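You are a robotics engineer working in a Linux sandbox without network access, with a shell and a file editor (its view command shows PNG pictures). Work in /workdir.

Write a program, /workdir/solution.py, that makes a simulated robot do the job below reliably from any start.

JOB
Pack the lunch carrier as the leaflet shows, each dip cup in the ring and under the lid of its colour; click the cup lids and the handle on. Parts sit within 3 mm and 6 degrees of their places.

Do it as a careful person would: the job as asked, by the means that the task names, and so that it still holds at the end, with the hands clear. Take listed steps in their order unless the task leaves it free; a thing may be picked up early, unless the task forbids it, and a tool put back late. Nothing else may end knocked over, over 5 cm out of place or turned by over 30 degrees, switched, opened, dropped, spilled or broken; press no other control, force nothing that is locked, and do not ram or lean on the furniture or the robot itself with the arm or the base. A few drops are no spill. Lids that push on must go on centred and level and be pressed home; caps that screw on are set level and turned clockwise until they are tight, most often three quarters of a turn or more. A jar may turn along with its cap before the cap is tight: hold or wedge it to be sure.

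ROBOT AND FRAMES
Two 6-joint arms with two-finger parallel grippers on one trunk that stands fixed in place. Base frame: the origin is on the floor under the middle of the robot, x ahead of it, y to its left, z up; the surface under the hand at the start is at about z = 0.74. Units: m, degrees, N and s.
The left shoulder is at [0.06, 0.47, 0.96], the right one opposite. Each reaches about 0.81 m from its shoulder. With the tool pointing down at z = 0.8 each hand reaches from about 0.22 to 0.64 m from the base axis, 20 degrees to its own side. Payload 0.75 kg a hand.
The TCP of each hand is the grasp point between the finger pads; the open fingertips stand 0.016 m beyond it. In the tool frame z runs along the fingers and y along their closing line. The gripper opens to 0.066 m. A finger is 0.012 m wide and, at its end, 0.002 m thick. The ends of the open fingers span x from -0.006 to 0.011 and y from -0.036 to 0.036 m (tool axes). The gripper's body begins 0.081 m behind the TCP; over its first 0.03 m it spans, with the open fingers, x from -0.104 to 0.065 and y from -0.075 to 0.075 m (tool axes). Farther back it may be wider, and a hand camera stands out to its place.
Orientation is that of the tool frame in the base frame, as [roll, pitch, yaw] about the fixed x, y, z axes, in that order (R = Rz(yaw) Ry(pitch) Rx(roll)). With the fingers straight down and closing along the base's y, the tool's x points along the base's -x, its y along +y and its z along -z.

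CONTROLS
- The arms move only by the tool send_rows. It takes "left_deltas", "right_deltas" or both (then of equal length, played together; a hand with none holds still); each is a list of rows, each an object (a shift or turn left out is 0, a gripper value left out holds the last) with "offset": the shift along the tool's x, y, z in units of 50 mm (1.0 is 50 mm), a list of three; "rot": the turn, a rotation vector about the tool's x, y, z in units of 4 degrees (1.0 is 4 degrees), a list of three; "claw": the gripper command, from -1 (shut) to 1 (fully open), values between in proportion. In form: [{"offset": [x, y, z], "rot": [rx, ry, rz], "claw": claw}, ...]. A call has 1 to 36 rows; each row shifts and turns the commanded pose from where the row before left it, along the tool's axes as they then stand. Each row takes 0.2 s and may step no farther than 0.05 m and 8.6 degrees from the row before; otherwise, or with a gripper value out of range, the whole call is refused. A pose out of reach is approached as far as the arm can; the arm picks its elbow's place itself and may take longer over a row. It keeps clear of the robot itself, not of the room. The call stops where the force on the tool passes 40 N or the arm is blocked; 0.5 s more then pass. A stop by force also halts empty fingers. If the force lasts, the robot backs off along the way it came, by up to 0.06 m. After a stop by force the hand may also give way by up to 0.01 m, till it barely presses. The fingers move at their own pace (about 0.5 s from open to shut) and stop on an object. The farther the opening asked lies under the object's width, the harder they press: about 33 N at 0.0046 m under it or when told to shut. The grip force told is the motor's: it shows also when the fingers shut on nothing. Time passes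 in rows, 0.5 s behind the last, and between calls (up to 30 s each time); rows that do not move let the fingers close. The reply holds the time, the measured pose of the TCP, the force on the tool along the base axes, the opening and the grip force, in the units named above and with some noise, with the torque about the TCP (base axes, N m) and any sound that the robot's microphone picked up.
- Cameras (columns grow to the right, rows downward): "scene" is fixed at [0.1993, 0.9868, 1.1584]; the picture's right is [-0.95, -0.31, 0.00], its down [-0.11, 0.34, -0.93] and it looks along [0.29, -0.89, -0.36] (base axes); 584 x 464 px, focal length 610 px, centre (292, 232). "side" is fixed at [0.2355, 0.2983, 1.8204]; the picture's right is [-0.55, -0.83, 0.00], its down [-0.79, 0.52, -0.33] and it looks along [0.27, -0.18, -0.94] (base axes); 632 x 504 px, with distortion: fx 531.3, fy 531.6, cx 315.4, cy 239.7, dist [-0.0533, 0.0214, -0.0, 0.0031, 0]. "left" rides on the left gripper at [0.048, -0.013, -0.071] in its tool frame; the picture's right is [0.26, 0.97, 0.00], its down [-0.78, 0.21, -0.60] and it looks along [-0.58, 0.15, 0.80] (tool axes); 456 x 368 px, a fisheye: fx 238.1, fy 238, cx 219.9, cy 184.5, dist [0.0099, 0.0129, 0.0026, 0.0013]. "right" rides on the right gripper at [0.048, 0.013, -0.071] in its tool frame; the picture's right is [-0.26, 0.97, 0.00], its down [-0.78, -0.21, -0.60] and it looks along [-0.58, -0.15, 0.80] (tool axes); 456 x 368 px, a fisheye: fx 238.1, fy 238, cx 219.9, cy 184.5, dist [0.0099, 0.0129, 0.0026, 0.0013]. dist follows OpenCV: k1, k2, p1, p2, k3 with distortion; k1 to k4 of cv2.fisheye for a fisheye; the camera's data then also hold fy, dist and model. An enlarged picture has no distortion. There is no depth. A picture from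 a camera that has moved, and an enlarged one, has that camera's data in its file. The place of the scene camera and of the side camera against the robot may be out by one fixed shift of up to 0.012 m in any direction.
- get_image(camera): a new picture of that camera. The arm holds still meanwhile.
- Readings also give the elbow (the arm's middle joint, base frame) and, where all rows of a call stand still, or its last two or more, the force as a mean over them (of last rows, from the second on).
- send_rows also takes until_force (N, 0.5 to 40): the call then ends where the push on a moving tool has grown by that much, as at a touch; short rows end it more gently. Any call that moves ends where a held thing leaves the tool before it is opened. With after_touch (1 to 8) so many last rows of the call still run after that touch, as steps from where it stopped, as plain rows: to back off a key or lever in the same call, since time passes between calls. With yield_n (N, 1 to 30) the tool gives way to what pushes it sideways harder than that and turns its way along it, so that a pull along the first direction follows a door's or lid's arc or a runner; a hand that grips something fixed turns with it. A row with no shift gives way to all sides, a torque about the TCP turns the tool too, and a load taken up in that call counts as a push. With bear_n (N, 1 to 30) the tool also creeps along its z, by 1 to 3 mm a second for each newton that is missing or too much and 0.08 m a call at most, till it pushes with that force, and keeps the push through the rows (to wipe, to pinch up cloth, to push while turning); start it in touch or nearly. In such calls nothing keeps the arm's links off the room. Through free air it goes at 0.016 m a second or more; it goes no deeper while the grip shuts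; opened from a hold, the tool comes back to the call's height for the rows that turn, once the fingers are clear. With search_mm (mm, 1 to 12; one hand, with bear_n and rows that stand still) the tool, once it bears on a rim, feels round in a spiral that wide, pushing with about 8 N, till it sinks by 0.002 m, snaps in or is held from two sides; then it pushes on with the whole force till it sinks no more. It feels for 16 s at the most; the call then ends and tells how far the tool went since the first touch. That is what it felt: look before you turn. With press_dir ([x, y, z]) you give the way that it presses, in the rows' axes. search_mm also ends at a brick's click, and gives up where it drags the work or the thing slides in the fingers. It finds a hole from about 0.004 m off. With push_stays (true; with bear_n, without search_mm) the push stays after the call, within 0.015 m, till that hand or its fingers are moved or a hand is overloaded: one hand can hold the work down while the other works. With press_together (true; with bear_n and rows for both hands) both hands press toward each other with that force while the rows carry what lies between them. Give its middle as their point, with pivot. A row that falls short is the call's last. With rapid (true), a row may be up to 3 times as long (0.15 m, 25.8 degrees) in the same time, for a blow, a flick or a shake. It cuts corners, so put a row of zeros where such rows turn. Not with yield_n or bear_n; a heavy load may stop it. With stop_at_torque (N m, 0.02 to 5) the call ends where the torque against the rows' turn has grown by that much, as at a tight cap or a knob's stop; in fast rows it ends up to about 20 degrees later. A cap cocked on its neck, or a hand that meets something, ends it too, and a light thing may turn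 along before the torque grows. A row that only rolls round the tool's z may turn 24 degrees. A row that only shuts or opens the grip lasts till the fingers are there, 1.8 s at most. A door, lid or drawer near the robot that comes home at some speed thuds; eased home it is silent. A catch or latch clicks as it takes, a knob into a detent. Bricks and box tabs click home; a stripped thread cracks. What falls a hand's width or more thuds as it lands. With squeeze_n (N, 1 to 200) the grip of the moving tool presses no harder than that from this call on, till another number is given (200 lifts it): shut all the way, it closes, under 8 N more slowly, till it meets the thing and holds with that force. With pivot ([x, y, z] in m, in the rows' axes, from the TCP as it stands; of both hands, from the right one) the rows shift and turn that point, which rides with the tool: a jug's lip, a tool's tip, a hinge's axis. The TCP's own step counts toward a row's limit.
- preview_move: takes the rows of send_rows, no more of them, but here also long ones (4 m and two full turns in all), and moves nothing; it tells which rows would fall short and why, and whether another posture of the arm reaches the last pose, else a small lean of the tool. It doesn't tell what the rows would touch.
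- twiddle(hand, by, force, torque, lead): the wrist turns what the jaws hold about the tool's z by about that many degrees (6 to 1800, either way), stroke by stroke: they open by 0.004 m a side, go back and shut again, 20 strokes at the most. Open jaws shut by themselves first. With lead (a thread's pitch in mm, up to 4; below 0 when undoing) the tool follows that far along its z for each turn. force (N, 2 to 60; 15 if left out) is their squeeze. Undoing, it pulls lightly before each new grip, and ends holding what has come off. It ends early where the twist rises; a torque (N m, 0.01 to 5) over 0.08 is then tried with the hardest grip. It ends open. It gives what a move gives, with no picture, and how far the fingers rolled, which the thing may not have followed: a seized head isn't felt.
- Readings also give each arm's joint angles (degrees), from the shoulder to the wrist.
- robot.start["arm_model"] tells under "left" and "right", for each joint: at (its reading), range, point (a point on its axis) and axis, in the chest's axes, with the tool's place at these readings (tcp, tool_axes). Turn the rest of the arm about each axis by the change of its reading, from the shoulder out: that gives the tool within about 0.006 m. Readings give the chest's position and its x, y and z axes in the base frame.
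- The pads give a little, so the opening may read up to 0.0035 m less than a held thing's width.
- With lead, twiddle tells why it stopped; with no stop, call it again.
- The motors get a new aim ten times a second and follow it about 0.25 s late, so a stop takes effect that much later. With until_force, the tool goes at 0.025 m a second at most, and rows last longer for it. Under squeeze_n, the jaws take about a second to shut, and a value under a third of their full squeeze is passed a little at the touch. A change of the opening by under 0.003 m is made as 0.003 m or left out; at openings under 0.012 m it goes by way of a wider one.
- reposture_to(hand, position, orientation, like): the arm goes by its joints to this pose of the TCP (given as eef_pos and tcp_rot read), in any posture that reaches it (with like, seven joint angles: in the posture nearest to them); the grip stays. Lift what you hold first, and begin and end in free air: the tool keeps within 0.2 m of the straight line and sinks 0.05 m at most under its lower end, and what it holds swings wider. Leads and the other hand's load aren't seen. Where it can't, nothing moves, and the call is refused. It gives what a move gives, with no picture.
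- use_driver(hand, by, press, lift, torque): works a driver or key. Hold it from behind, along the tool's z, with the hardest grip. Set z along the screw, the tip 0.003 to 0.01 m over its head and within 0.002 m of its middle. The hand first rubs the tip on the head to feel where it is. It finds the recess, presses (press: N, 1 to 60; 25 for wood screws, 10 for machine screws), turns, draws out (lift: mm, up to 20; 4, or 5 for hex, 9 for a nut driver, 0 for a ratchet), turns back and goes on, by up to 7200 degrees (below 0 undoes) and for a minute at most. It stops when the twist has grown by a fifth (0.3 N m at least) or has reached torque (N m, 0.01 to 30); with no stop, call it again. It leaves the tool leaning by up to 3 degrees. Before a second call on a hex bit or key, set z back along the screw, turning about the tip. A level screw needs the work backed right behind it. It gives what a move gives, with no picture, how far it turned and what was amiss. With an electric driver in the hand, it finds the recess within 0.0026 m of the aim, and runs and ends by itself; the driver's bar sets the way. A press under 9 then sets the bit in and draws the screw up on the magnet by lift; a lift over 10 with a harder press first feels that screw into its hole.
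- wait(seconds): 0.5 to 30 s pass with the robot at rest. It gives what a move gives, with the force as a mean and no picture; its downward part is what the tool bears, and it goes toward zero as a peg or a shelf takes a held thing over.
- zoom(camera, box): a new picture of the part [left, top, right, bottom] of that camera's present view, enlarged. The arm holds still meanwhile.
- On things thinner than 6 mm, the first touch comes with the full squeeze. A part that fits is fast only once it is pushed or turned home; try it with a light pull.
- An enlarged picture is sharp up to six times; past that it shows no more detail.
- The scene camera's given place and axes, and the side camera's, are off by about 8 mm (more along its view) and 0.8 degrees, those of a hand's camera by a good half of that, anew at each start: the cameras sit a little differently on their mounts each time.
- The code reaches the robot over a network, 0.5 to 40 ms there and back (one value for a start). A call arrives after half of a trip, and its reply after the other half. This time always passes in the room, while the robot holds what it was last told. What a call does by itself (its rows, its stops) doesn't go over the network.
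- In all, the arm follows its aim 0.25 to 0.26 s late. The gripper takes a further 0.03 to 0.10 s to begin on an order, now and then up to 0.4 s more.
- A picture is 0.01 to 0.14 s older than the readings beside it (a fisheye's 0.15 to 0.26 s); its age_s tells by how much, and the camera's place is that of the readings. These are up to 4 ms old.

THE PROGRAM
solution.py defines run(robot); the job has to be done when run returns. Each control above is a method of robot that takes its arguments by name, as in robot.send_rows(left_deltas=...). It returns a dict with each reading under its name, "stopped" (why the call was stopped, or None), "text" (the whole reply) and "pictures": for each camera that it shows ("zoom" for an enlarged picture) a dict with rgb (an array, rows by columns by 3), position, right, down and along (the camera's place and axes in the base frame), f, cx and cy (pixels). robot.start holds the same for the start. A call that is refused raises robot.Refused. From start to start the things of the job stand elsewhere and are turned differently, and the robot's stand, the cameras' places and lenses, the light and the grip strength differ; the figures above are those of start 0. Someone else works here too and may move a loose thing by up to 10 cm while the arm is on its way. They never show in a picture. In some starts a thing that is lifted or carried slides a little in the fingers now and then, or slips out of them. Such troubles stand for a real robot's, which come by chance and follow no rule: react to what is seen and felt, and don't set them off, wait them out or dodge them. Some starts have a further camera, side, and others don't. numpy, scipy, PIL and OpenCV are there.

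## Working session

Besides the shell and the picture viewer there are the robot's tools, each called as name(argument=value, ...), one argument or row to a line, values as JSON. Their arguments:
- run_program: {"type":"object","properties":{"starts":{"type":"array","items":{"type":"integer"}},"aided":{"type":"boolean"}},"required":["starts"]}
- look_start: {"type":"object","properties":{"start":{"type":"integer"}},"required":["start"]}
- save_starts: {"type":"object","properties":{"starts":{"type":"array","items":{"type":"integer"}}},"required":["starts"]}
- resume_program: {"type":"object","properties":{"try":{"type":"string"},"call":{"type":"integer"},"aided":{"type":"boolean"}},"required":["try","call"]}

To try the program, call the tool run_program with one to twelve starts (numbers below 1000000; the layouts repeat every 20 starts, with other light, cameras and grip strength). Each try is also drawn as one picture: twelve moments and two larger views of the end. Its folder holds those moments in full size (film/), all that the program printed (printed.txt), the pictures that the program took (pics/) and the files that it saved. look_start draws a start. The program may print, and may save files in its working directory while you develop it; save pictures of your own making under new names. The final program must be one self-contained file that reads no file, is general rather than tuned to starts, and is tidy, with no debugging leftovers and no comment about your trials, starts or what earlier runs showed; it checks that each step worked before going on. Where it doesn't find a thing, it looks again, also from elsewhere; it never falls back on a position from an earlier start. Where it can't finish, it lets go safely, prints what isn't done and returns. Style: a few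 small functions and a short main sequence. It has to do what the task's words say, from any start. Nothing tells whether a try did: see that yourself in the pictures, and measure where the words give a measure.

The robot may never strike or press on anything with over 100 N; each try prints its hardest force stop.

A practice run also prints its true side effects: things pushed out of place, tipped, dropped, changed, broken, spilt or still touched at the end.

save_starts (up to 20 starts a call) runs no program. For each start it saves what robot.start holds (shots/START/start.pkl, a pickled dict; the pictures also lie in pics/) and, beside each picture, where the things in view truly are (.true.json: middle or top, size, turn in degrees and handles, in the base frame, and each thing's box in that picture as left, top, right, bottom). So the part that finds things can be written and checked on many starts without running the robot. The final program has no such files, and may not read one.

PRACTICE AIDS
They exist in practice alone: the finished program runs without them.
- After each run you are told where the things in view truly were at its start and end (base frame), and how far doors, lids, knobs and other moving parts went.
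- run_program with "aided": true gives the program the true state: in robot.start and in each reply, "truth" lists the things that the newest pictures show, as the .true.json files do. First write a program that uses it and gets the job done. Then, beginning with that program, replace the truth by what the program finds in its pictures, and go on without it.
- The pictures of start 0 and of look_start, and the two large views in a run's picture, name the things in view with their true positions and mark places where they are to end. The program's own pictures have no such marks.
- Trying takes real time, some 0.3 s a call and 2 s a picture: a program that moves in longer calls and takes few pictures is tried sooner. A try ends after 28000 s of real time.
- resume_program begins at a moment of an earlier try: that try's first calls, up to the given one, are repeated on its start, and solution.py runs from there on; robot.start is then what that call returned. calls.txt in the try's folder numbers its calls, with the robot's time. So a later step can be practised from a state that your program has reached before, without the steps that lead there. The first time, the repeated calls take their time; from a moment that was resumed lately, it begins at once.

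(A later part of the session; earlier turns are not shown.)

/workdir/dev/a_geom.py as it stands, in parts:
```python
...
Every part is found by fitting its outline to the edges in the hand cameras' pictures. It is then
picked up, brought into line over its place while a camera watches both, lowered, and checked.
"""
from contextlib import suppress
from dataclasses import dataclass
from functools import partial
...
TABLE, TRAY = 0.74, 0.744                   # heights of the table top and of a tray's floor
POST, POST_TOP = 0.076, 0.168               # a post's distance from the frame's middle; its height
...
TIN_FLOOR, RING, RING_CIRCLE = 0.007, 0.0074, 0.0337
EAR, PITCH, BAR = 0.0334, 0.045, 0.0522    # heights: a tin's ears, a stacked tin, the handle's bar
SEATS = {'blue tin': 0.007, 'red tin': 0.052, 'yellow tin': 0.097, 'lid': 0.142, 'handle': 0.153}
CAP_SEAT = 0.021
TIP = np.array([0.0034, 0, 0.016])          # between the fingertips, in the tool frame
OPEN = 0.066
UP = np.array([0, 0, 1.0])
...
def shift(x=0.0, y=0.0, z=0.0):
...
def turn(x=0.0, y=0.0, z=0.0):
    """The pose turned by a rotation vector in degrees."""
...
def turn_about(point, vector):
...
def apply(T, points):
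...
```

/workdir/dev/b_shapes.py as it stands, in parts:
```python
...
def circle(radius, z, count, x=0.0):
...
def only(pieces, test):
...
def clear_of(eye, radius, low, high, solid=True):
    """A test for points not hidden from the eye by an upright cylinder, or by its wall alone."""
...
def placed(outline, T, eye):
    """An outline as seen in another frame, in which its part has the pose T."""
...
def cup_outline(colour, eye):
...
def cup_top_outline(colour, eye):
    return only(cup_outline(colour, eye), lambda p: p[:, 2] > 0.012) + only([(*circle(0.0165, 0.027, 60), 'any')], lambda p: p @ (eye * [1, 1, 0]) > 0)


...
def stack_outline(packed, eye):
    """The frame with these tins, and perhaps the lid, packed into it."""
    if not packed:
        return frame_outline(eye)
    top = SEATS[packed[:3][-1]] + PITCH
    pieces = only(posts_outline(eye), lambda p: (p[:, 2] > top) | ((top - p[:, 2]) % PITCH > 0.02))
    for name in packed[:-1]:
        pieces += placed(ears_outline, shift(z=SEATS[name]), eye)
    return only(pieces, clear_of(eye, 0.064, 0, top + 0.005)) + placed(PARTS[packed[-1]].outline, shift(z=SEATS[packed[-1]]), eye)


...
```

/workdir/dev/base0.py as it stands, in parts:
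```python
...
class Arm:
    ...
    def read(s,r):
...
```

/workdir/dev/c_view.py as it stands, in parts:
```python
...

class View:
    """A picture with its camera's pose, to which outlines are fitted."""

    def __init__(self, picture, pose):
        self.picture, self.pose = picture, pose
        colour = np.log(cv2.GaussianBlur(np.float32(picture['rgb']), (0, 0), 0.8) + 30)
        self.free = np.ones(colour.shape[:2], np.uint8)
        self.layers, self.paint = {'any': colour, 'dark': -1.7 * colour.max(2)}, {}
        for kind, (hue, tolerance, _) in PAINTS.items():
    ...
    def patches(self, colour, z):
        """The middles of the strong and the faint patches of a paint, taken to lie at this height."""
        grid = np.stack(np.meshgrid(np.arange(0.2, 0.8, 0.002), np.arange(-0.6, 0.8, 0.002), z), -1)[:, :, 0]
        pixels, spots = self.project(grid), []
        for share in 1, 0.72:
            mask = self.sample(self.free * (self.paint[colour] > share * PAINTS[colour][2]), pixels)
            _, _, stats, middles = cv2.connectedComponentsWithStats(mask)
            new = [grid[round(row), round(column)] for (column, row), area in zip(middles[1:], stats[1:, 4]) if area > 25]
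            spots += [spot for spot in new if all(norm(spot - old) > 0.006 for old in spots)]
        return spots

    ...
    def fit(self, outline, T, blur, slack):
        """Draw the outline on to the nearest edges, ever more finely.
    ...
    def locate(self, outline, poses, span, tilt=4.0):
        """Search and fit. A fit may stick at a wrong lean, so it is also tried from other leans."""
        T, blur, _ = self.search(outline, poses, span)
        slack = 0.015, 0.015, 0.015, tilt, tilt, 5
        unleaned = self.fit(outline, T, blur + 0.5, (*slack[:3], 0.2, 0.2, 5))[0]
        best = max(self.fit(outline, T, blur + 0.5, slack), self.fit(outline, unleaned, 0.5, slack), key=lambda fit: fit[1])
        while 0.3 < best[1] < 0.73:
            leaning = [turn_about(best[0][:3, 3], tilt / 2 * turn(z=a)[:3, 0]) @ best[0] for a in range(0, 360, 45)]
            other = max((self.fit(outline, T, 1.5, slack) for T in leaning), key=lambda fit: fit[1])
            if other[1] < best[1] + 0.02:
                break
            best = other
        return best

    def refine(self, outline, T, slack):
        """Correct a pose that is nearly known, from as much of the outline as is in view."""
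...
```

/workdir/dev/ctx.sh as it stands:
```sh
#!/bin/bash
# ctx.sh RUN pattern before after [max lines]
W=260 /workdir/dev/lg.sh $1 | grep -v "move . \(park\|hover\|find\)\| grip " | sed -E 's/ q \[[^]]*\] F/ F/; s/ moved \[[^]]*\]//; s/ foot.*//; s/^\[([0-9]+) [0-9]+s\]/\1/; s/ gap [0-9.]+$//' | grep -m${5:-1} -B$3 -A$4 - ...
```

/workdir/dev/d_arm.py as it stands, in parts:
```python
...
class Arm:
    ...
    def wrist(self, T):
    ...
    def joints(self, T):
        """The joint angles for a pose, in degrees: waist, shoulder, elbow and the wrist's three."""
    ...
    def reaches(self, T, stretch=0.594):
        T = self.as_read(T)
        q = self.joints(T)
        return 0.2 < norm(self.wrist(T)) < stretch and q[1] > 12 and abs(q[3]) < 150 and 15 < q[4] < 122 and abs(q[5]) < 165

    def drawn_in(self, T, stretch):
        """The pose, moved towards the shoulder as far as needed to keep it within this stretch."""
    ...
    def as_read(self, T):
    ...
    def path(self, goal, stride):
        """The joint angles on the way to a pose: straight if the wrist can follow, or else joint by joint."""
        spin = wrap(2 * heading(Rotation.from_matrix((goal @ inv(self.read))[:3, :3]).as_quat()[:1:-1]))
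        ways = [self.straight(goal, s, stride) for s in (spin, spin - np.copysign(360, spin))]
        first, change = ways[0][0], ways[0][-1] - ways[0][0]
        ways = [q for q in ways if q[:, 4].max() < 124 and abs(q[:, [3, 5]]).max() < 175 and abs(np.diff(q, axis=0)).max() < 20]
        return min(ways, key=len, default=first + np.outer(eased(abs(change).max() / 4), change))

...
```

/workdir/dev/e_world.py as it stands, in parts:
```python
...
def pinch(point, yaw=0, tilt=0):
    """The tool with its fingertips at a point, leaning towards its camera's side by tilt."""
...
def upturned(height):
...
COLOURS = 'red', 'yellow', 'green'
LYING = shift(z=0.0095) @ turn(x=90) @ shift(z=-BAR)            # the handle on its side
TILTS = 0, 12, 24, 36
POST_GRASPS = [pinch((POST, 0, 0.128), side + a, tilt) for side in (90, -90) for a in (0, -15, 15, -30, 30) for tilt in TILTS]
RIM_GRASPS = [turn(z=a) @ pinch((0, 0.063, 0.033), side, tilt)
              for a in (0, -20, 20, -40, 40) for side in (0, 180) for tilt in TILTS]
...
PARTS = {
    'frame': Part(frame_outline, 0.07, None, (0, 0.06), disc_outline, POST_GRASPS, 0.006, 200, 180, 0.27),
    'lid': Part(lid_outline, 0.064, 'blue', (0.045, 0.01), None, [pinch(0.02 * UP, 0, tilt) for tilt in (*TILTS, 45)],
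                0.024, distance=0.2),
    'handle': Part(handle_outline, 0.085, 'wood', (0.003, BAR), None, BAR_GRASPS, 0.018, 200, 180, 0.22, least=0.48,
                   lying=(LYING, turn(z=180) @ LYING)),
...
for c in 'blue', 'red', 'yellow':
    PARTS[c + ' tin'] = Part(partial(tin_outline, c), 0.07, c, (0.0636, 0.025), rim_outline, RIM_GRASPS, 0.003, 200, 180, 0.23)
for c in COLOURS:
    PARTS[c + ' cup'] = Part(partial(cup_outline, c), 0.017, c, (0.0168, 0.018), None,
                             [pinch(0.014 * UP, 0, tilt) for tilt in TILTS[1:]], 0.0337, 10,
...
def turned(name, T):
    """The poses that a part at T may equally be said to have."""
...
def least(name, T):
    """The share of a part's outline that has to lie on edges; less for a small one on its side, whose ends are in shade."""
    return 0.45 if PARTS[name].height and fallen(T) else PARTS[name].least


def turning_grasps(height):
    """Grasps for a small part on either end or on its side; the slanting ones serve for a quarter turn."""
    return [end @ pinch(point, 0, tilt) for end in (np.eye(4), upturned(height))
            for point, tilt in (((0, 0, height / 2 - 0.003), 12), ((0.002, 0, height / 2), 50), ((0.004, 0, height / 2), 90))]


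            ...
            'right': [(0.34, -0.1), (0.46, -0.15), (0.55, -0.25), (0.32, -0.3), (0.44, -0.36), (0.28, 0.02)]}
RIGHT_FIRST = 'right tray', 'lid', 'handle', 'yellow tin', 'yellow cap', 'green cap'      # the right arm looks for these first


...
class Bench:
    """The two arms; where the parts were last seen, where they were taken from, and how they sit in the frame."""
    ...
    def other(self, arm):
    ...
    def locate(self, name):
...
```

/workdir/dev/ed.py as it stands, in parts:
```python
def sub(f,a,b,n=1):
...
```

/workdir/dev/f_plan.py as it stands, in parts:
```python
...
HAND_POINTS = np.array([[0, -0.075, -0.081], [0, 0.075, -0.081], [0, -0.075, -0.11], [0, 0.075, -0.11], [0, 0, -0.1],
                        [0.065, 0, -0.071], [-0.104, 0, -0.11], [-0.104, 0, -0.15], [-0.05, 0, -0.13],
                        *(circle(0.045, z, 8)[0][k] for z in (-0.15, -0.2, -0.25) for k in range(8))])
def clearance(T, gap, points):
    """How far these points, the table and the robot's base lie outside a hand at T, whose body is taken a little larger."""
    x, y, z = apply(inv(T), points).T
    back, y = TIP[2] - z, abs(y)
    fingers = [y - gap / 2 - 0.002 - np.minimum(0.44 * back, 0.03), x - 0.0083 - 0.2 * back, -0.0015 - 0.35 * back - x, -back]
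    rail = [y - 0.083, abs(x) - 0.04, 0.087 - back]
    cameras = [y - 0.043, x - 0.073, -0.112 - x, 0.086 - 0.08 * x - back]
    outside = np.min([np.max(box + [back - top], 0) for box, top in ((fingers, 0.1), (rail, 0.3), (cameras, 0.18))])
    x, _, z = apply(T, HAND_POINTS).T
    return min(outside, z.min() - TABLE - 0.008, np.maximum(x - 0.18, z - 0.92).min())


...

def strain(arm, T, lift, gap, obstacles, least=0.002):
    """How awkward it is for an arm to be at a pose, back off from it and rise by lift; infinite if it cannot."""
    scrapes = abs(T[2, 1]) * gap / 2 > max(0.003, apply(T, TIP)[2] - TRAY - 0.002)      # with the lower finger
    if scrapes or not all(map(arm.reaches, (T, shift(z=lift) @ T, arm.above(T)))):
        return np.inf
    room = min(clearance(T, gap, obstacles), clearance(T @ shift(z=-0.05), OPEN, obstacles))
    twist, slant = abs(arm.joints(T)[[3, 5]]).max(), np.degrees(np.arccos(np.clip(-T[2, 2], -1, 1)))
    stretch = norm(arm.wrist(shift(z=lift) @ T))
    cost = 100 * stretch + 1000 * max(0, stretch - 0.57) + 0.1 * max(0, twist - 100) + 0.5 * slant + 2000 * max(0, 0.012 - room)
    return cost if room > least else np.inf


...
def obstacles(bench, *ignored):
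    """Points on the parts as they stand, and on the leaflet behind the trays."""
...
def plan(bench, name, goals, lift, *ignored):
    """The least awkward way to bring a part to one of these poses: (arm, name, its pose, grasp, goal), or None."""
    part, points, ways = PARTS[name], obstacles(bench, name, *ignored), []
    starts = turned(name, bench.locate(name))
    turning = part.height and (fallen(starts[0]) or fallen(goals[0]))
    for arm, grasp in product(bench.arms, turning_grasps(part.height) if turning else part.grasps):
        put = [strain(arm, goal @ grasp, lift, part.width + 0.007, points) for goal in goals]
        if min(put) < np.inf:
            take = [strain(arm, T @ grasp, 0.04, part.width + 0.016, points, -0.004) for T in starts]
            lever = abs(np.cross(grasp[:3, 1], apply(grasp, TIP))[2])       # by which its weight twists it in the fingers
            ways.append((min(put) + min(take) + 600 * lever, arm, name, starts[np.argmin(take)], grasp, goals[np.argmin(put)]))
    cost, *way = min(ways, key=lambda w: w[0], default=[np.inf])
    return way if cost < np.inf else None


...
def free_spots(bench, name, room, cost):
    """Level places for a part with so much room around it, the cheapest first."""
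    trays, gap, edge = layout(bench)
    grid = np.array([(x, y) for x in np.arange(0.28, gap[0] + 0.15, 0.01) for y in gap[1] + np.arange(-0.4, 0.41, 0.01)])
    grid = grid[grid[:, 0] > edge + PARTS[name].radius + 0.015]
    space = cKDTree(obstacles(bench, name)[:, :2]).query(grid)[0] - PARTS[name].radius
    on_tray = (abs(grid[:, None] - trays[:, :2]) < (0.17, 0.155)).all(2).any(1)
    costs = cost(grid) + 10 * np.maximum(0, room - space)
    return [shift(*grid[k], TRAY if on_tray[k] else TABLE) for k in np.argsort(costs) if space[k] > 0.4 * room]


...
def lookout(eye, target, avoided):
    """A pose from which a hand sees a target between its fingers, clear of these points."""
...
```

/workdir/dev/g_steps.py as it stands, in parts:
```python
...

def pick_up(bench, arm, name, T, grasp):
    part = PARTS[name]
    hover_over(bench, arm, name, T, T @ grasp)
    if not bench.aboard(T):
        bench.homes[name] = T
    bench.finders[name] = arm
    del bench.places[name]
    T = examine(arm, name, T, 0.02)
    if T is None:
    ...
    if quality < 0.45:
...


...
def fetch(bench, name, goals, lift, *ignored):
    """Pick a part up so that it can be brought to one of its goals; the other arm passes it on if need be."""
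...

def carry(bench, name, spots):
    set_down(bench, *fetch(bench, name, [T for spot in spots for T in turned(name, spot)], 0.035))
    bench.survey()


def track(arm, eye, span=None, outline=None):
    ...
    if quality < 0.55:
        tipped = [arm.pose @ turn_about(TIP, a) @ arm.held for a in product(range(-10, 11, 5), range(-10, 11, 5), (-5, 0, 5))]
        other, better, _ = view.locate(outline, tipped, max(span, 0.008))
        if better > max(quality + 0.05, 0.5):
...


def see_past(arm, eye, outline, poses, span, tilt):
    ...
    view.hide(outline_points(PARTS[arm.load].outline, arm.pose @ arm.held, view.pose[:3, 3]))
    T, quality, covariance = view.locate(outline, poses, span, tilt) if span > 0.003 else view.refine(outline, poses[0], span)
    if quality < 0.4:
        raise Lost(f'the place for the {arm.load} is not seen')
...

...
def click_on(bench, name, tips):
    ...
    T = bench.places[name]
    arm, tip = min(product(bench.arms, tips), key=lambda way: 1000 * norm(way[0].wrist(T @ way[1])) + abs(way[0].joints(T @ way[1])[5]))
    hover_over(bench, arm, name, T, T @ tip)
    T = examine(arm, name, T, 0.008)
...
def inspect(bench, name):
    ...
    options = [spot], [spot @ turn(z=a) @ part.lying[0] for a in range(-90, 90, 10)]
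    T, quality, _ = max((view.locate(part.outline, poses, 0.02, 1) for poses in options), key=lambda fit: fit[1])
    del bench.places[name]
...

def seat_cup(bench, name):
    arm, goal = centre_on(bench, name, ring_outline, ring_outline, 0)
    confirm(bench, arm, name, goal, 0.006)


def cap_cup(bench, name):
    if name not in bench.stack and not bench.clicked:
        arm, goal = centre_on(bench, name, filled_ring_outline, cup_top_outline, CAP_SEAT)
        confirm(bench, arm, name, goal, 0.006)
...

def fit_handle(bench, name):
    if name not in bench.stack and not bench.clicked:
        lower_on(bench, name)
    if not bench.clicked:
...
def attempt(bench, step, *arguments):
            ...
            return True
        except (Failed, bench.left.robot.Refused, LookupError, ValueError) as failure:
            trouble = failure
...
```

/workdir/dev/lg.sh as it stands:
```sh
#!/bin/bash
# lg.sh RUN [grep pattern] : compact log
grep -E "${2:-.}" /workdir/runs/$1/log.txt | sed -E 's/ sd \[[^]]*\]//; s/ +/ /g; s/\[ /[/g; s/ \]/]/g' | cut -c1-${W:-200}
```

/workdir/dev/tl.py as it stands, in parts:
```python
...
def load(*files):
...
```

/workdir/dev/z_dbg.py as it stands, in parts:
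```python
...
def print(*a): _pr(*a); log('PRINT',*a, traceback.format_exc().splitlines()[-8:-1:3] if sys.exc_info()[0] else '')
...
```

```bash
cd /workdir/dev; cat tl.py | head -12; cat > t_rand.py <<'E'
import sys,time,pickle; sys.path.insert(0,'/workdir/dev')
for f in 'a_geom b_shapes c_view d_arm e_world f_plan g_steps'.split(): exec(open(f'/workdir/dev/{f}.py').read())
NOM={'blue tin':(-80,335),'red tin':(80,335),'yellow tin':(-80,-240),'lid':(80,-235),'handle':(-55,-385),'red cup':(100,190),'green cup':(35,190),'yellow cup':(-100,190),'red cap':(-33,190),'yellow cap':(65,-383),'green cap':(125,-360)}
class R: pass
def discs(n,T):
    if n=='handle': return [(apply(T,(x,0,z))[:2],.012) for x in np.linspace(-.076,.076,7) for z in (.01,.03,.052)]
    if n=='frame' or 'tin' in n: return [(T[:2,3],.066)]+[(apply(T,(x,0,0))[:2],.011) for x in (-.076,.076)]
    return [(T[:2,3],PARTS[n].radius)]
def make(seed):
    g=np.random.default_rng(seed); r=R(); r.start=pickle.load(open(f'/workdir/shots/{seed%40}/start.pkl','rb')); b=Bench(r)
    o=np.array([g.choice([.43,.48,.53]),g.choice([-.005,.045,.095,.145,.195])]); P={}
    trays=[o+[0,.285],o-[0,.285]]
    for n,t in zip(('left tray','right tray'),trays): b.places[n]=shift(*t,TABLE)
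    P['frame']=shift(*o+[g.uniform(-.08,.08),g.uniform(-.04,.04)],TABLE)@turn(z=g.uniform(0,360))
    for n,p in NOM.items(): P[n]=shift(*o+np.array(p)/1e3,TRAY+.0*(n=='handle'))@turn(z=0 if n=='handle' else 90)
    for n in g.permutation(list(NOM)):
        small=PARTS[n].height>0
        if g.random()<(.7 if small else .4):
            for _ in range(60):
                d=(.15 if small and g.random()<.2 else .065)*np.sqrt(g.random()); a=g.uniform(0,360)
                T=shift(*P[n][:2,3]+d*turn(z=a)[:2,0],TRAY)@turn(z=g.uniform(0,360))
                if n=='handle' and g.random()<.75: T=T@shift(y=-.022)@LYING
                D=discs(n,T); ins=[all((abs(c-t)<np.array([.166,.151])-r).all() for c,r in D) for t in trays]
                outs=all((abs(c-t)>np.array([.172,.157])+r).any() for c,r in D for t in trays)
                if not(any(ins) or outs) or min(c[0]-r for c,r in D)<o[0]-.2: continue
                if outs: T=shift(z=TABLE-TRAY)@T
                if all(norm(c-c2)>r+r2+.012 for m in P if m!=n for c2,r2 in discs(m,P[m]) for c,r in D): P[n]=T; break
    b.places.update(P); return b,o
def tl_(T): return np.degrees(np.arccos(np.clip(-T[2,2],-1,1)))
def pick_up(b,arm,name,st,g):
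    b.last=(arm,name,st,g); p=obstacles(b,name); del b.places[name]
    out.append(f"{name[0]+name.split()[-1][:3]}:{arm.side[0].upper()}{tl_(st@g):.0f}({clearance(st@g,PARTS[name].width+.016,p)*1e3:.0f})")
def set_down(b,arm,goal):
    _,name,st,g=b.last; out[-1]+=f'->{goal[0,3]:.2f},{goal[1,3]:.2f}'; b.places[name]=goal
def bring(b,name,goals,lift,*ign,watch=False):
    b.places[name+'?']=goals[0]; del b.places[name+'?']
    try: arm,goal=fetch(b,name,goals,lift,*ign)
    except Failed: b.places[name]=goals[0]; raise
    g=b.last[3]; b.places[name]=goal
    if watch:
        hand=np.concatenate([apply(T,HAND_POINTS) for T in (shift(z=lift)@goal@g,goal@g)]); T=lookout(b.other(arm),apply(b.places['frame'],.15*UP),hand)
        if clearance(T,OPEN,hand)<.015: out.append(f'!!WATCH{clearance(T,OPEN,hand)*1e3:.0f}')
def attempt(f,*a,**k):
    try: f(*a,**k)
    except Failed as e: out.append('!!'+str(e).upper())
def trial(s):
    global out
    t0=time.time(); b,o=make(s); out=[]; first={n:(T[:2,3]*1e3).round().tolist() for n,T in b.places.items()}
    attempt(place_frame,b,'frame'); F=b.places['frame']
    def low(n):
        mouth={'lid':0.008,'handle':POST_TOP-SEATS['handle']}.get(n,POST_TOP-EAR-SEATS[n])
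        attempt(bring,b,n,turned(n,F@shift(z=SEATS[n])),mouth+.045,watch=True)
    for n in list(SEATS)[:3]: low(n)
    for c,a in zip(COLOURS,(210,90,330)): b.places[c+' ring']=b.places['yellow tin']@turn(z=a)@shift(RING_CIRCLE,0,TIN_FLOOR)
    for kind,seat in ('cup',0),('cap',CAP_SEAT):
        for c in COLOURS: attempt(bring,b,f'{c} {kind}',[b.places[c+' ring']@shift(z=seat)@turn(z=a) for a in (0,-12,12,-24,24)],.07,c+' ring',c+' cup')
    low('lid'); low('handle')
    bad=any('!!' in x for x in out)
    print(s,'BAD' if bad else 'ok',o,*out,f'{time.time()-t0:.0f}s',first if bad else '',flush=True)
if __name__=='__main__':
    for s in (range(int(sys.argv[1]),int(sys.argv[2])) if len(sys.argv)==3 else map(int,sys.argv[1].split(','))): trial(s)
E
export OMP_NUM_THREADS=1; (timeout 550 python t_rand.py 0 100 > /tmp/r0.txt 2>&1 &); timeout 550 python t_rand.py 100 200 > /tmp/r1.txt 2>&1; sleep 5; cat /tmp/r0.txt /tmp/r1.txt | awk '{print $2}' | sort | uniq -c; head -3 /tmp/r0.txt; grep -ho '!![A-Z0-9 -]*' /tmp/r[01].txt | sort | uniq -c
```

```text
import json,glob,pickle,sys,time
from PIL import Image
def load(*files):
    exec(''.join(open('/workdir/dev/'+f).read() for f in files),globals())
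    np.set_printoptions(precision=1,suppress=True,linewidth=200)
def picfile(f):
    p=json.load(open(f[:-4]+'.json')); p['rgb']=np.array(Image.open(f).convert('RGB')); return p
def draw(view,items,scale=1,text=''):
    im=cv2.resize(np.ascontiguousarray(view.picture['rgb']),None,fx=scale,fy=scale,interpolation=cv2.INTER_CUBIC)
    f=cv2.resize(view.free,None,fx=scale,fy=scale); im[f==0]=im[f==0]//2+np.uint8([0,0,60])
    for o,T,c in items:
        for k,_,px,n in view.trace(o,T):
      1 BAD
     28 ok
0 ok [0.53  0.145] ycap:R36(14)->0.36,0.15 ycap:L12(13)->0.53,0.40 gcap:R36(18)->0.36,0.15 gcap:L12(13)->0.65,0.37 ffra:L0(116)->0.40,0.12 btin:L0(36) rtin:L0(66) ytin:R36(26) rcup:L24(9) ycup:L24(20) gcup:L12(14) rcap:L0(37) ycap:L12(63) gcap:L12(31) llid:R45(13) hhan:R15(42) 27s 
1 ok [0.48  0.095] gcup:L12(12)->0.45,0.49 ycap:R0(15)->0.31,0.03 ycap:L0(24)->0.49,0.32 gcap:R0(31)->0.31,0.03 gcap:L0(24)->0.55,0.29 ffra:L12(118)->0.35,0.07 btin:L0(24) rtin:L0(70) ytin:R12(21) rcup:L12(14) ycup:L24(25) gcup:L12(24) rcap:L0(20) ycap:L12(43) gcap:L0(29) llid:R24(46) hhan:R33(46) 45s 
2 ok [0.53  0.045] ycap:R12(14)->0.36,-0.03 ycap:L12(12)->0.51,0.29 gcap:R24(11)->0.36,-0.03 gcap:L12(12)->0.45,0.25 ffra:L12(130)->0.40,0.07 btin:L0(26) rtin:L0(76) ytin:R24(33) rcup:L24(17) ycup:L24(17) gcup:L12(28) rcap:L0(12) ycap:L24(14) gcap:L0(38) llid:R36(35) hhan:R33(46) 30s 
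      2 !!NO ARM CAN BRING THE GREEN CAP TO ITS PLACE 
```

```bash
cd /workdir/dev; grep -h BAD /tmp/r[01].txt; export OMP_NUM_THREADS=1; (nice python t_rand.py 200 300 > /tmp/r2.txt 2>&1 &); (nice python t_rand.py 300 400 > /tmp/r3.txt 2>&1 &) ; cat /tmp/r[01].txt | grep -o "([-0-9]*)" | tr -d '()' | sort -n | head -12 | tr '\n' ' '
```

```text
4 BAD [0.53  0.195] ycap:R36(3)->0.36,0.13 ycap:L0(24)->0.55,0.44 !!NO ARM CAN BRING THE GREEN CAP TO ITS PLACE btin:L0(36) rtin:L0(76) ytin:L24(33) rcup:L12(32) ycup:L12(19) gcup:L24(-2) rcap:L0(18) ycap:L0(68) !!NO ARM CAN BRING THE GREEN CAP TO ITS PLACE llid:R36(20)->0.44,-0.05 llid:L24(41) hhan:R21(49)->0.47,-0.06 hhan:L33(46) 85s {'left tray': [530.0, 480.0], 'right tray': [530.0, -90.0], 'frame': [532.0, 233.0], 'blue tin': [454.0, 512.0], 'red tin': [610.0, 530.0], 'yellow tin': [450.0, -45.0], 'lid': [594.0, -56.0], 'handle': [475.0, -190.0], 'red cup': [613.0, 398.0], 'green cup': [539.0, 356.0], 'yellow cup': [425.0, 368.0], 'red cap': [497.0, 385.0], 'yellow cap': [632.0, -215.0], 'green cap': [676.0, -112.0]}
-2 -2 2 2 3 3 3 4 5 6 7 7 
```

```bash
cd /workdir/dev; for r in 052_start85 053_start104; do ./ctx.sh $r "STOPPED" 7 14; echo; done
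```

```text
563 STEP 12 fit_handle ['handle'] cpu 115
563 plan handle 0.3s right start [480. -294.7 744.] yaw 179.8 lean [-0. -0.] axis [-0.26, -0.68, -0.68] goal [415.8 83. 891.6] yaw -179.7 lean [0. -0.
568 fit#150 examine<pick_up handle q 0.75 [472.6 -280.5 744.7] yaw 180.0 lean [-0.8 0.] | true [474. -291. 775.] yaw 1.0 tilt 0
569 move r pick_up to [458.7 -323.1 837.6] miss [4.1 -1.9 2.1] 0.8deg F [-10.2 -1.5 4.7]
571 fit#151 pick_up<fetch handle q 0.68 [472. -280.4 745.9] yaw -179.8 lean [-0.6 -0.1] | true [474. -291. 775.] yaw 1.0 tilt 0
572 move r pick_up to [464.9 -305.5 822.1] miss [1.1 -0.2 0.8] 0.8deg F [-9.2 -2.1 5.3]
573 move r pick_up to [471.3 -288.2 805.2] miss [1.5 -0.6 0.7] 0.3deg F [-9.4 -2.1 4.5]
575 STOPPED stopped in row 5 (right hand): the held thing left the tool; the commanded pose is now the measured one
575 move r pick_up to [473.4 -288.2 846.2] miss [2.7 -0.7 5.3] 0.8deg F [-0.5 -1.4 1.2]
575 PRINT Trouble: the right arm stopped: stopped in row 5 (right hand): the held thing left the tool; the commanded pose is now the measured one. [' 
576 ANCHOR
579 ANCHOR
580 move r let_go to [462.7 -323.7 884.7] miss [-1.2 -0.7 4.] 0.6deg F [10.4 1.3 -5.9]
583 ANCHOR
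587 fit#152 examine<scan handle q 0.68 [498.1 -324.6 750.7] yaw -167.4 lean [55.9 12.5] | true [483. -286. 753.] yaw 12.0 tilt 89
587 plan handle 0.5s right start [496.5 -322.7 753.5] yaw -167.4 lean [55.9 12.5] axis [-0.26, -0.97, -0.0] goal [415.8 83. 891.6] yaw -179.7 lean [0.
591 fit#153 examine<pick_up handle q 0.69 [492.5 -320.6 748.7] yaw -167.7 lean [56. 12.2] | true [483. -286. 753.] yaw 12.0 tilt 89
592 move r pick_up to [467.4 -273.5 807.6] miss [1. 1.7 0.9] 0.8deg F [-10.5 -4.7 2.3]
594 fit#154 pick_up<fetch handle q 0.65 [491.9 -320.1 750.1] yaw -167.7 lean [56. 12.2] | true [483. -286. 753.] yaw 12.0 tilt 89
595 move r pick_up to [473.4 -271.2 785.1] miss [0.8 -0.6 0.] 0.3deg F [-10.2 -5.4 3.]
596 move r pick_up to [479.9 -269.5 761.] miss [0.5 0.7 -0.4] 0.3deg F [-9.7 -4.6 4.7]
598 move r pick_up to [480.6 -268.6 800.6] miss [-0.2 -0.2 -3.7] 0.5deg F [-1.6 -0.7 -8.5]

169 STEP 2 lower_on ['blue tin'] cpu 76
169 plan blue tin 0.2s left start [394.2 461.6 744.] yaw -1.8 lean [-0. -0.] axis [0.0, 0.0, -1.0] goal [351.5 61. 749.4] yaw 0.2 lean [0. -0.] clear 
174 fit#42 examine<pick_up blue tin q 0.73 [395.8 465.9 742.5] yaw -1.8 lean [-0. 0.2] | true [396. 466. 769.] yaw -2.0 tilt 0
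175 move l pick_up to [400.9 528.8 841.5] miss [-1.1 1.5 -2.7] 0.3deg F [-9.4 -2.5 1.6]
177 fit#43 pick_up<fetch blue tin q 0.71 [395.4 467.2 743.6] yaw -1.7 lean [0.1 -0.4] | true [396. 466. 769.] yaw -2.0 tilt 0
178 move l pick_up to [401.1 530.2 817.4] miss [0.4 0.6 0.1] 0.1deg F [1.2 -0.4 5.1]
179 move l pick_up to [400.9 530.2 792.4] miss [1.5 0.6 -0.7] 0.2deg F [2.6 0.8 5.8]
181 STOPPED stopped in row 5 (left hand): the held thing left the tool; the commanded pose is now the measured one
181 move l pick_up to [402.1 530.8 831.4] miss [2.2 0.2 1.8] 0.6deg F [-1.9 -0.8 -1.4]
181 PRINT Trouble: the left arm stopped: stopped in row 5 (left hand): the held thing left the tool; the commanded pose is now the measured one. [' se
182 ANCHOR
185 ANCHOR
186 move l let_go to [404.1 531.1 883.3] miss [2.4 -1.3 4.3] 0.6deg F [-0.2 -0.1 -7.8]
189 ANCHOR
193 fit#44 examine<scan blue tin q 0.75 [395.5 466.1 745.9] yaw -0.4 lean [-2.1 -0.3] | true [398. 468. 771.] yaw 0.0 tilt 2
193 plan blue tin 0.2s left start [396.1 457.1 744.] yaw -0.5 lean [-0. -0.] axis [0.0, 0.0, -1.0] goal [351.5 61. 749.4] yaw 0.2 lean [0. -0.] clear 
197 fit#45 examine<pick_up blue tin q 0.73 [399.4 466.2 743.9] yaw -0.4 lean [-0.9 0.7] | true [398. 468. 771.] yaw 0.0 tilt 2
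198 move l pick_up to [402.1 528.1 842.8] miss [5. -0.3 2.2] 0.8deg F [-6.3 -1.6 2.6]
200 fit#46 pick_up<fetch blue tin q 0.69 [398.2 468.2 746.2] yaw -0.3 lean [-0.4 -0.2] | true [398. 468. 771.] yaw 0.0 tilt 2
201 move l pick_up to [402.2 530.6 820.7] miss [-0.3 0.4 -0.6] 0.4deg F [2.3 -0.7 4.8]
202 move l pick_up to [402.1 530.8 795.7] miss [0.2 -0.2 0.1] 0.1deg F [2.9 0.7 4.6]
204 move l pick_up to [402.2 530.6 835.7] miss [-3.5 -0.3 -4.9] 1.2deg F [-1.6 0.1 -12.1]
```

```bash
cd /workdir/dev; cat a_geom.py b_shapes.py c_view.py d_arm.py e_world.py f_plan.py g_steps.py > /tmp/final.py; wc /tmp/final.py; python -m pyflakes /tmp/final.py 2>&1 | head; python - <<'E'
import ast,re,collections
s=open('/tmp/final.py').read(); t=ast.parse(s)
names=collections.Counter(re.findall(r'[A-Za-z_]\w*',s))
defs=[n.name for n in ast.walk(t) if isinstance(n,(ast.FunctionDef,ast.ClassDef))]+[n.id for n in ast.walk(t) if isinstance(n,ast.Name) and isinstance(n.ctx,ast.Store)]+[n.attr for n in ast.walk(t) if isinstance(n,ast.Attribute) and isinstance(n.ctx,ast.Store)]
print('once',[d for d in set(defs) if names[d]<2])
for f in ast.walk(t):
    if isinstance(f,ast.FunctionDef):
        used={n.id for n in ast.walk(f) if isinstance(n,ast.Name) and isinstance(n.ctx,ast.Load)}
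        un=[a.arg for a in f.args.args if a.arg not in used]+[n.id for n in ast.walk(f) if isinstance(n,ast.Name) and isinstance(n.ctx,ast.Store) and n.id not in used and n.id!='_']
        if un: print(f.name,un)
L=[(f.end_lineno-f.lineno+1,f.name) for f in ast.walk(t) if isinstance(f,ast.FunctionDef)]; print(len(L),sorted(L)[-8:])
print(collections.Counter(min(len(l)//10*10,150) for l in s.splitlines() if len(l)>100))
for i,l in enumerate(s.splitlines()):
    if len(l)>120: print(i+1,len(l),l.strip()[:60])
E
```

```text
 1446  9258 70014 /tmp/final.py
python3.13: No module named pyflakes
once ['run']
fingers_outline ['eye']
tray_outline ['eye']
disc_outline ['eye']
148 [(18, 'centre_on'), (18, 'convey'), (18, 'cylinder'), (19, 'inspect'), (21, 'guesses'), (24, 'search'), (25, 'fit'), (25, 'pick_up')]
Counter({100: 64, 110: 57, 120: 21, 130: 2, 150: 1})
215 151 return only(cup_outline(colour, eye), lambda p: p[:, 2] > 0.
236 130 return only(pieces, clear_of(eye, 0.064, 0, top + 0.005)) + 
319 122 new = [grid[round(row), round(column)] for (column, row), ar
407 124 best = max(self.fit(outline, T, blur + 0.5, slack), self.fit
483 124 return 0.2 < norm(self.wrist(T)) < stretch and q[1] > 12 and
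564 128 ways = [q for q in ways if q[:, 4].max() < 124 and abs(q[:, 
686 126 POST_GRASPS = [pinch((POST, 0, 0.128), side + a, tilt) for s
699 127 PARTS[c + ' tin'] = Part(partial(tin_outline, c), 0.07, c, (
742 124 """The share of a part's outline that has to lie on edges; l
749 126 for point, tilt in (((0, 0, height / 2 - 0.003), 12), ((0.00
756 127 RIGHT_FIRST = 'right tray', 'lid', 'handle', 'yellow tin', '
916 124 """How far these points, the table and the robot's base lie 
919 126 fingers = [y - gap / 2 - 0.002 - np.minimum(0.44 * back, 0.0
943 128 cost = 100 * stretch + 1000 * max(0, stretch - 0.57) + 0.1 *
972 122 lever = abs(np.cross(grasp[:3, 1], apply(grasp, TIP))[2])   
973 127 ways.append((min(put) + min(take) + 600 * lever, arm, name, 
994 121 sides = [T @ part.lying[0] for T in stands if strain(arm, T 
1005 121 grid = np.array([(x, y) for x in np.arange(0.28, gap[0] + 0.
1152 126 tipped = [arm.pose @ turn_about(TIP, a) @ arm.held for a in 
1167 126 T, quality, covariance = view.locate(outline, poses, span, t
1234 136 arm, tip = min(product(bench.arms, tips), key=lambda way: 10
```

```bash
cd /workdir/dev; mkdir -p bak053; cp [a-g]_*.py z_dbg.py bak053/; cat > /tmp/e1.py <<'E'
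import sys; sys.path.insert(0,'/workdir/dev')
from ed import *
sub('b_shapes.py',"""    return only(cup_outline(colour, eye), lambda p: p[:, 2] > 0.012) + only([(*circle(0.0165, 0.027, 60), 'any')], lambda p: p @ (eye * [1, 1, 0]) > 0)
""","""    near_rim = only([(*circle(0.0165, 0.027, 60), 'any')], lambda p: p @ (eye * [1, 1, 0]) > 0)
    return only(cup_outline(colour, eye), lambda p: p[:, 2] > 0.012) + near_rim
""")
sub('b_shapes.py',"""    return only(pieces, clear_of(eye, 0.064, 0, top + 0.005)) + placed(PARTS[packed[-1]].outline, shift(z=SEATS[packed[-1]]), eye)
""","""    topmost = placed(PARTS[packed[-1]].outline, shift(z=SEATS[packed[-1]]), eye)
    return only(pieces, clear_of(eye, 0.064, 0, top + 0.005)) + topmost
""")
sub('c_view.py',"""            new = [grid[round(row), round(column)] for (column, row), area in zip(middles[1:], stats[1:, 4]) if area > 25]
""","""            new = [grid[round(row), round(column)] for column, row in middles[1:][stats[1:, cv2.CC_STAT_AREA] > 25]]
""")
sub('c_view.py',"""        best = max(self.fit(outline, T, blur + 0.5, slack), self.fit(outline, unleaned, 0.5, slack), key=lambda fit: fit[1])
""","""        best = best_fit([self.fit(outline, T, blur + 0.5, slack), self.fit(outline, unleaned, 0.5, slack)])
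""")
sub('c_view.py',"max((self.fit(outline, T, 1.5, slack) for T in leaning), key=lambda fit: fit[1])","best_fit(self.fit(outline, T, 1.5, slack) for T in leaning)")
sub('c_view.py',"class View:",'''def best_fit(fits):
    return max(fits, key=lambda fit: fit[1])


class View:''')
sub('g_steps.py',"max((view.locate(part.outline, poses, 0.02, 1) for poses in options), key=lambda fit: fit[1])","best_fit(view.locate(part.outline, poses, 0.02, 1) for poses in options)")
sub('d_arm.py',"""        T = self.as_read(T)
        q = self.joints(T)
        return 0.2 < norm(self.wrist(T)) < stretch and q[1] > 12 and abs(q[3]) < 150 and 15 < q[4] < 122 and abs(q[5]) < 165
""","""        T = self.as_read(T)
        _, lift, _, roll, pitch, spin = self.joints(T)
        in_range = lift > 12 and abs(roll) < 150 and 15 < pitch < 122 and abs(spin) < 165
        return in_range and 0.2 < norm(self.wrist(T)) < stretch
""")
sub('d_arm.py',"""        ways = [q for q in ways if q[:, 4].max() < 124 and abs(q[:, [3, 5]]).max() < 175 and abs(np.diff(q, axis=0)).max() < 20]
""","""        ways = [q for q in ways
                if q[:, 4].max() < 124 and abs(q[:, [3, 5]]).max() < 175 and abs(np.diff(q, axis=0)).max() < 20]
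""")
sub('e_world.py',"""POST_GRASPS = [pinch((POST, 0, 0.128), side + a, tilt) for side in (90, -90) for a in (0, -15, 15, -30, 30) for tilt in TILTS]
""","""POST_GRASPS = [pinch((POST, 0, 0.128), side + a, tilt)
               for side in (90, -90) for a in (0, -15, 15, -30, 30) for tilt in TILTS]
""")
sub('e_world.py',"""(0.0636, 0.025), rim_outline, RIM_GRASPS, 0.003, 200, 180, 0.23)
""","""(0.0636, 0.025), rim_outline,
                             RIM_GRASPS, 0.003, 200, 180, 0.23)
""")
sub('e_world.py','''"""The share of a part's outline that has to lie on edges; less for a small one on its side, whose ends are in shade."""''','''"""The share of a part's outline that has to lie on edges; less if it lies on its side, with its ends in shade."""''')
sub('e_world.py',"""    return [end @ pinch(point, 0, tilt) for end in (np.eye(4), upturned(height))
            for point, tilt in (((0, 0, height / 2 - 0.003), 12), ((0.002, 0, height / 2), 50), ((0.004, 0, height / 2), 90))]
""","""    return [end @ pinch((x, 0, height / 2 + z), 0, tilt) for end in (np.eye(4), upturned(height))
            for x, z, tilt in ((0, -0.003, 12), (0.002, 0, 50), (0.004, 0, 90))]
""")
sub('e_world.py',"""RIGHT_FIRST = 'right tray', 'lid', 'handle', 'yellow tin', 'yellow cap', 'green cap'      # the right arm looks for these first
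""","""RIGHT_FIRST = 'right tray', 'lid', 'handle', 'yellow tin', 'yellow cap', 'green cap'    # sought by the right arm first
""")
sub('f_plan.py','''"""How far these points, the table and the robot's base lie outside a hand at T, whose body is taken a little larger."""''','''"""How far these points, the table and the robot's base lie outside a hand at T, its body taken a little larger."""''')
sub('f_plan.py',"""    fingers = [y - gap / 2 - 0.002 - np.minimum(0.44 * back, 0.03), x - 0.0083 - 0.2 * back, -0.0015 - 0.35 * back - x, -back]
""","""    fingers = [y - gap / 2 - 0.002 - np.minimum(0.44 * back, 0.03),
               x - 0.0083 - 0.2 * back, -0.0015 - 0.35 * back - x, -back]
""")
sub('f_plan.py',"""    cost = 100 * stretch + 1000 * max(0, stretch - 0.57) + 0.1 * max(0, twist - 100) + 0.5 * slant + 2000 * max(0, 0.012 - room)
    return cost if room > least else np.inf
""","""    cost = 100 * stretch + 1000 * max(0, stretch - 0.57) + 0.1 * max(0, twist - 100) + 0.5 * slant
    return cost + 2000 * max(0, 0.012 - room) if room > least_room else np.inf
""")
sub('f_plan.py',"def strain(arm, T, lift, gap, obstacles, least=0.002):","def strain(arm, T, lift, gap, points, least_room=0.002):")
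sub('f_plan.py',"room = min(clearance(T, gap, obstacles), clearance(T @ shift(z=-0.05), OPEN, obstacles))","room = min(clearance(T, gap, points), clearance(T @ shift(z=-0.05), OPEN, points))")
sub('f_plan.py',"""apply(grasp, TIP))[2])       # by which its weight twists it in the fingers
            ways.append((min(put) + min(take) + 600 * lever, arm, name, starts[np.argmin(take)], grasp, goals[np.argmin(put)]))
""","""apply(grasp, TIP))[2])   # by which its weight twists it in the fingers
            cost = min(put) + min(take) + 600 * lever
            ways.append((cost, arm, name, starts[np.argmin(take)], grasp, goals[np.argmin(put)]))
""")
sub('f_plan.py',"""    sides = [T @ part.lying[0] for T in stands if strain(""","""    sides = [T @ part.lying[0] for T in stands
             if strain(""")
sub('f_plan.py',"""    grid = np.array([(x, y) for x in np.arange(0.28, gap[0] + 0.15, 0.01) for y in gap[1] + np.arange(-0.4, 0.41, 0.01)])
""","""    grid = np.array([*product(np.arange(0.28, gap[0] + 0.15, 0.01), gap[1] + np.arange(-0.4, 0.41, 0.01))])
""")
sub('g_steps.py',"""        tipped = [arm.pose @ turn_about(TIP, a) @ arm.held for a in product(range(-10, 11, 5), range(-10, 11, 5), (-5, 0, 5))]
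""","""        tips = product(range(-10, 11, 5), range(-10, 11, 5), (-5, 0, 5))
        tipped = [arm.pose @ turn_about(TIP, tip) @ arm.held for tip in tips]
""")
sub('g_steps.py',"""    T, quality, covariance = view.locate(outline, poses, span, tilt) if span > 0.003 else view.refine(outline, poses[0], span)
""","""    fit = view.locate(outline, poses, span, tilt) if span > 0.003 else view.refine(outline, poses[0], span)
    T, quality, covariance = fit
""")
sub('g_steps.py',"""    arm, tip = min(product(bench.arms, tips), key=lambda way: 1000 * norm(way[0].wrist(T @ way[1])) + abs(way[0].joints(T @ way[1])[5]))
""","""    cost = lambda arm, tip: 1000 * norm(arm.wrist(T @ tip)) + abs(arm.joints(T @ tip)[5])
    arm, tip = min(product(bench.arms, tips), key=lambda way: cost(*way))
""")
# docstrings
sub('g_steps.py',"def pick_up(bench, arm, name, T, grasp):\n",'def pick_up(bench, arm, name, T, grasp):\n    """Take a part expected at T and lift it. It is measured twice on the way, since it may have been moved."""\n')
sub('g_steps.py',"def carry(bench, name, spots):\n",'def carry(bench, name, spots):\n    """Move a part to one of these free places."""\n')
sub('g_steps.py',"def seat_cup(bench, name):\n",'def seat_cup(bench, name):\n    """Stand a dip cup in the ring of its colour."""\n')
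sub('g_steps.py',"def cap_cup(bench, name):\n",'def cap_cup(bench, name):\n    """Lay a lid on the cup of its colour, and press till it clicks."""\n')
sub('g_steps.py',"def fit_handle(bench, name):\n",'def fit_handle(bench, name):\n    """Set the handle on the posts, and press till it clicks."""\n')
sub('g_steps.py',"except (Failed, bench.left.robot.Refused, LookupError, ValueError) as failure:","except (Failed, bench.left.robot.Refused, LookupError, ValueError, cv2.error) as failure:")
sub('a_geom.py','''picked up, brought into line over its place while a camera watches both, lowered, and checked.
''','''picked up, brought into line over its place while a camera watches both, lowered, and checked.
Poses are 4 x 4 matrices in the base frame; a part's origin is the middle of its foot.
A "cap" is the lid of a dip cup, and "the lid" is the carrier's.
''')
E
python /tmp/e1.py; cat a_geom.py b_shapes.py c_view.py d_arm.py e_world.py f_plan.py g_steps.py > /tmp/final.py; awk 'length>120{print FNR": "length": "$0}' /tmp/final.py; ./mk.sh; cat /tmp/r[23].txt | awk '{print $2}' | sort | uniq -c; grep -h BAD /tmp/r[23].txt
```

```text
      4 ok
```

```bash
cd /workdir/dev; ls; grep -c . /tmp/r2.txt /tmp/r3.txt; grep BAD /tmp/r2.txt /tmp/r3.txt | head -20; pgrep -f t_rand.py; wc -l a_geom.py b_shapes.py c_view.py d_arm.py e_world.py f_plan.py g_steps.py
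```

```text
a_geom.py
b_shapes.py
bak041
bak046
bak047
bak048
bak053
base0.py
build.sh
c_view.py
chk.py
ctx.sh
d_arm.py
e1.py
e2.py
e3.py
e4.py
e5.py
e_world.py
ed.py
f_plan.py
fit0.py
g_steps.py
lay.py
lg.sh
load.py
mk.sh
old_g1.txt
p1_core.py
shapes0.py
t_bias.py
t_cal.py
t_cal2.py
t_fr.py
t_fr2.py
t_hop.py
t_loc2.py
t_loc3.py
t_log.py
t_pl2.py
t_pl3.py
t_plan.py
t_q.py
t_rand.py
t_res.py
t_set.py
t_stiff.py
t_survey.py
t_sway.py
t_sway2.py
t_watch.py
t_z.py
tl.py
view0.py
x_bench.py
x_cap.py
x_drop.py
x_lay.py
x_prev.py
x_pull.py
x_stair.py
x_sync.py
z_dbg.py
/tmp/r2.txt:3
/tmp/r3.txt:3
17324
17326
   84 a_geom.py
  171 b_shapes.py
  173 c_view.py
  228 d_arm.py
  261 e_world.py
  126 f_plan.py
  426 g_steps.py
 1469 total
```

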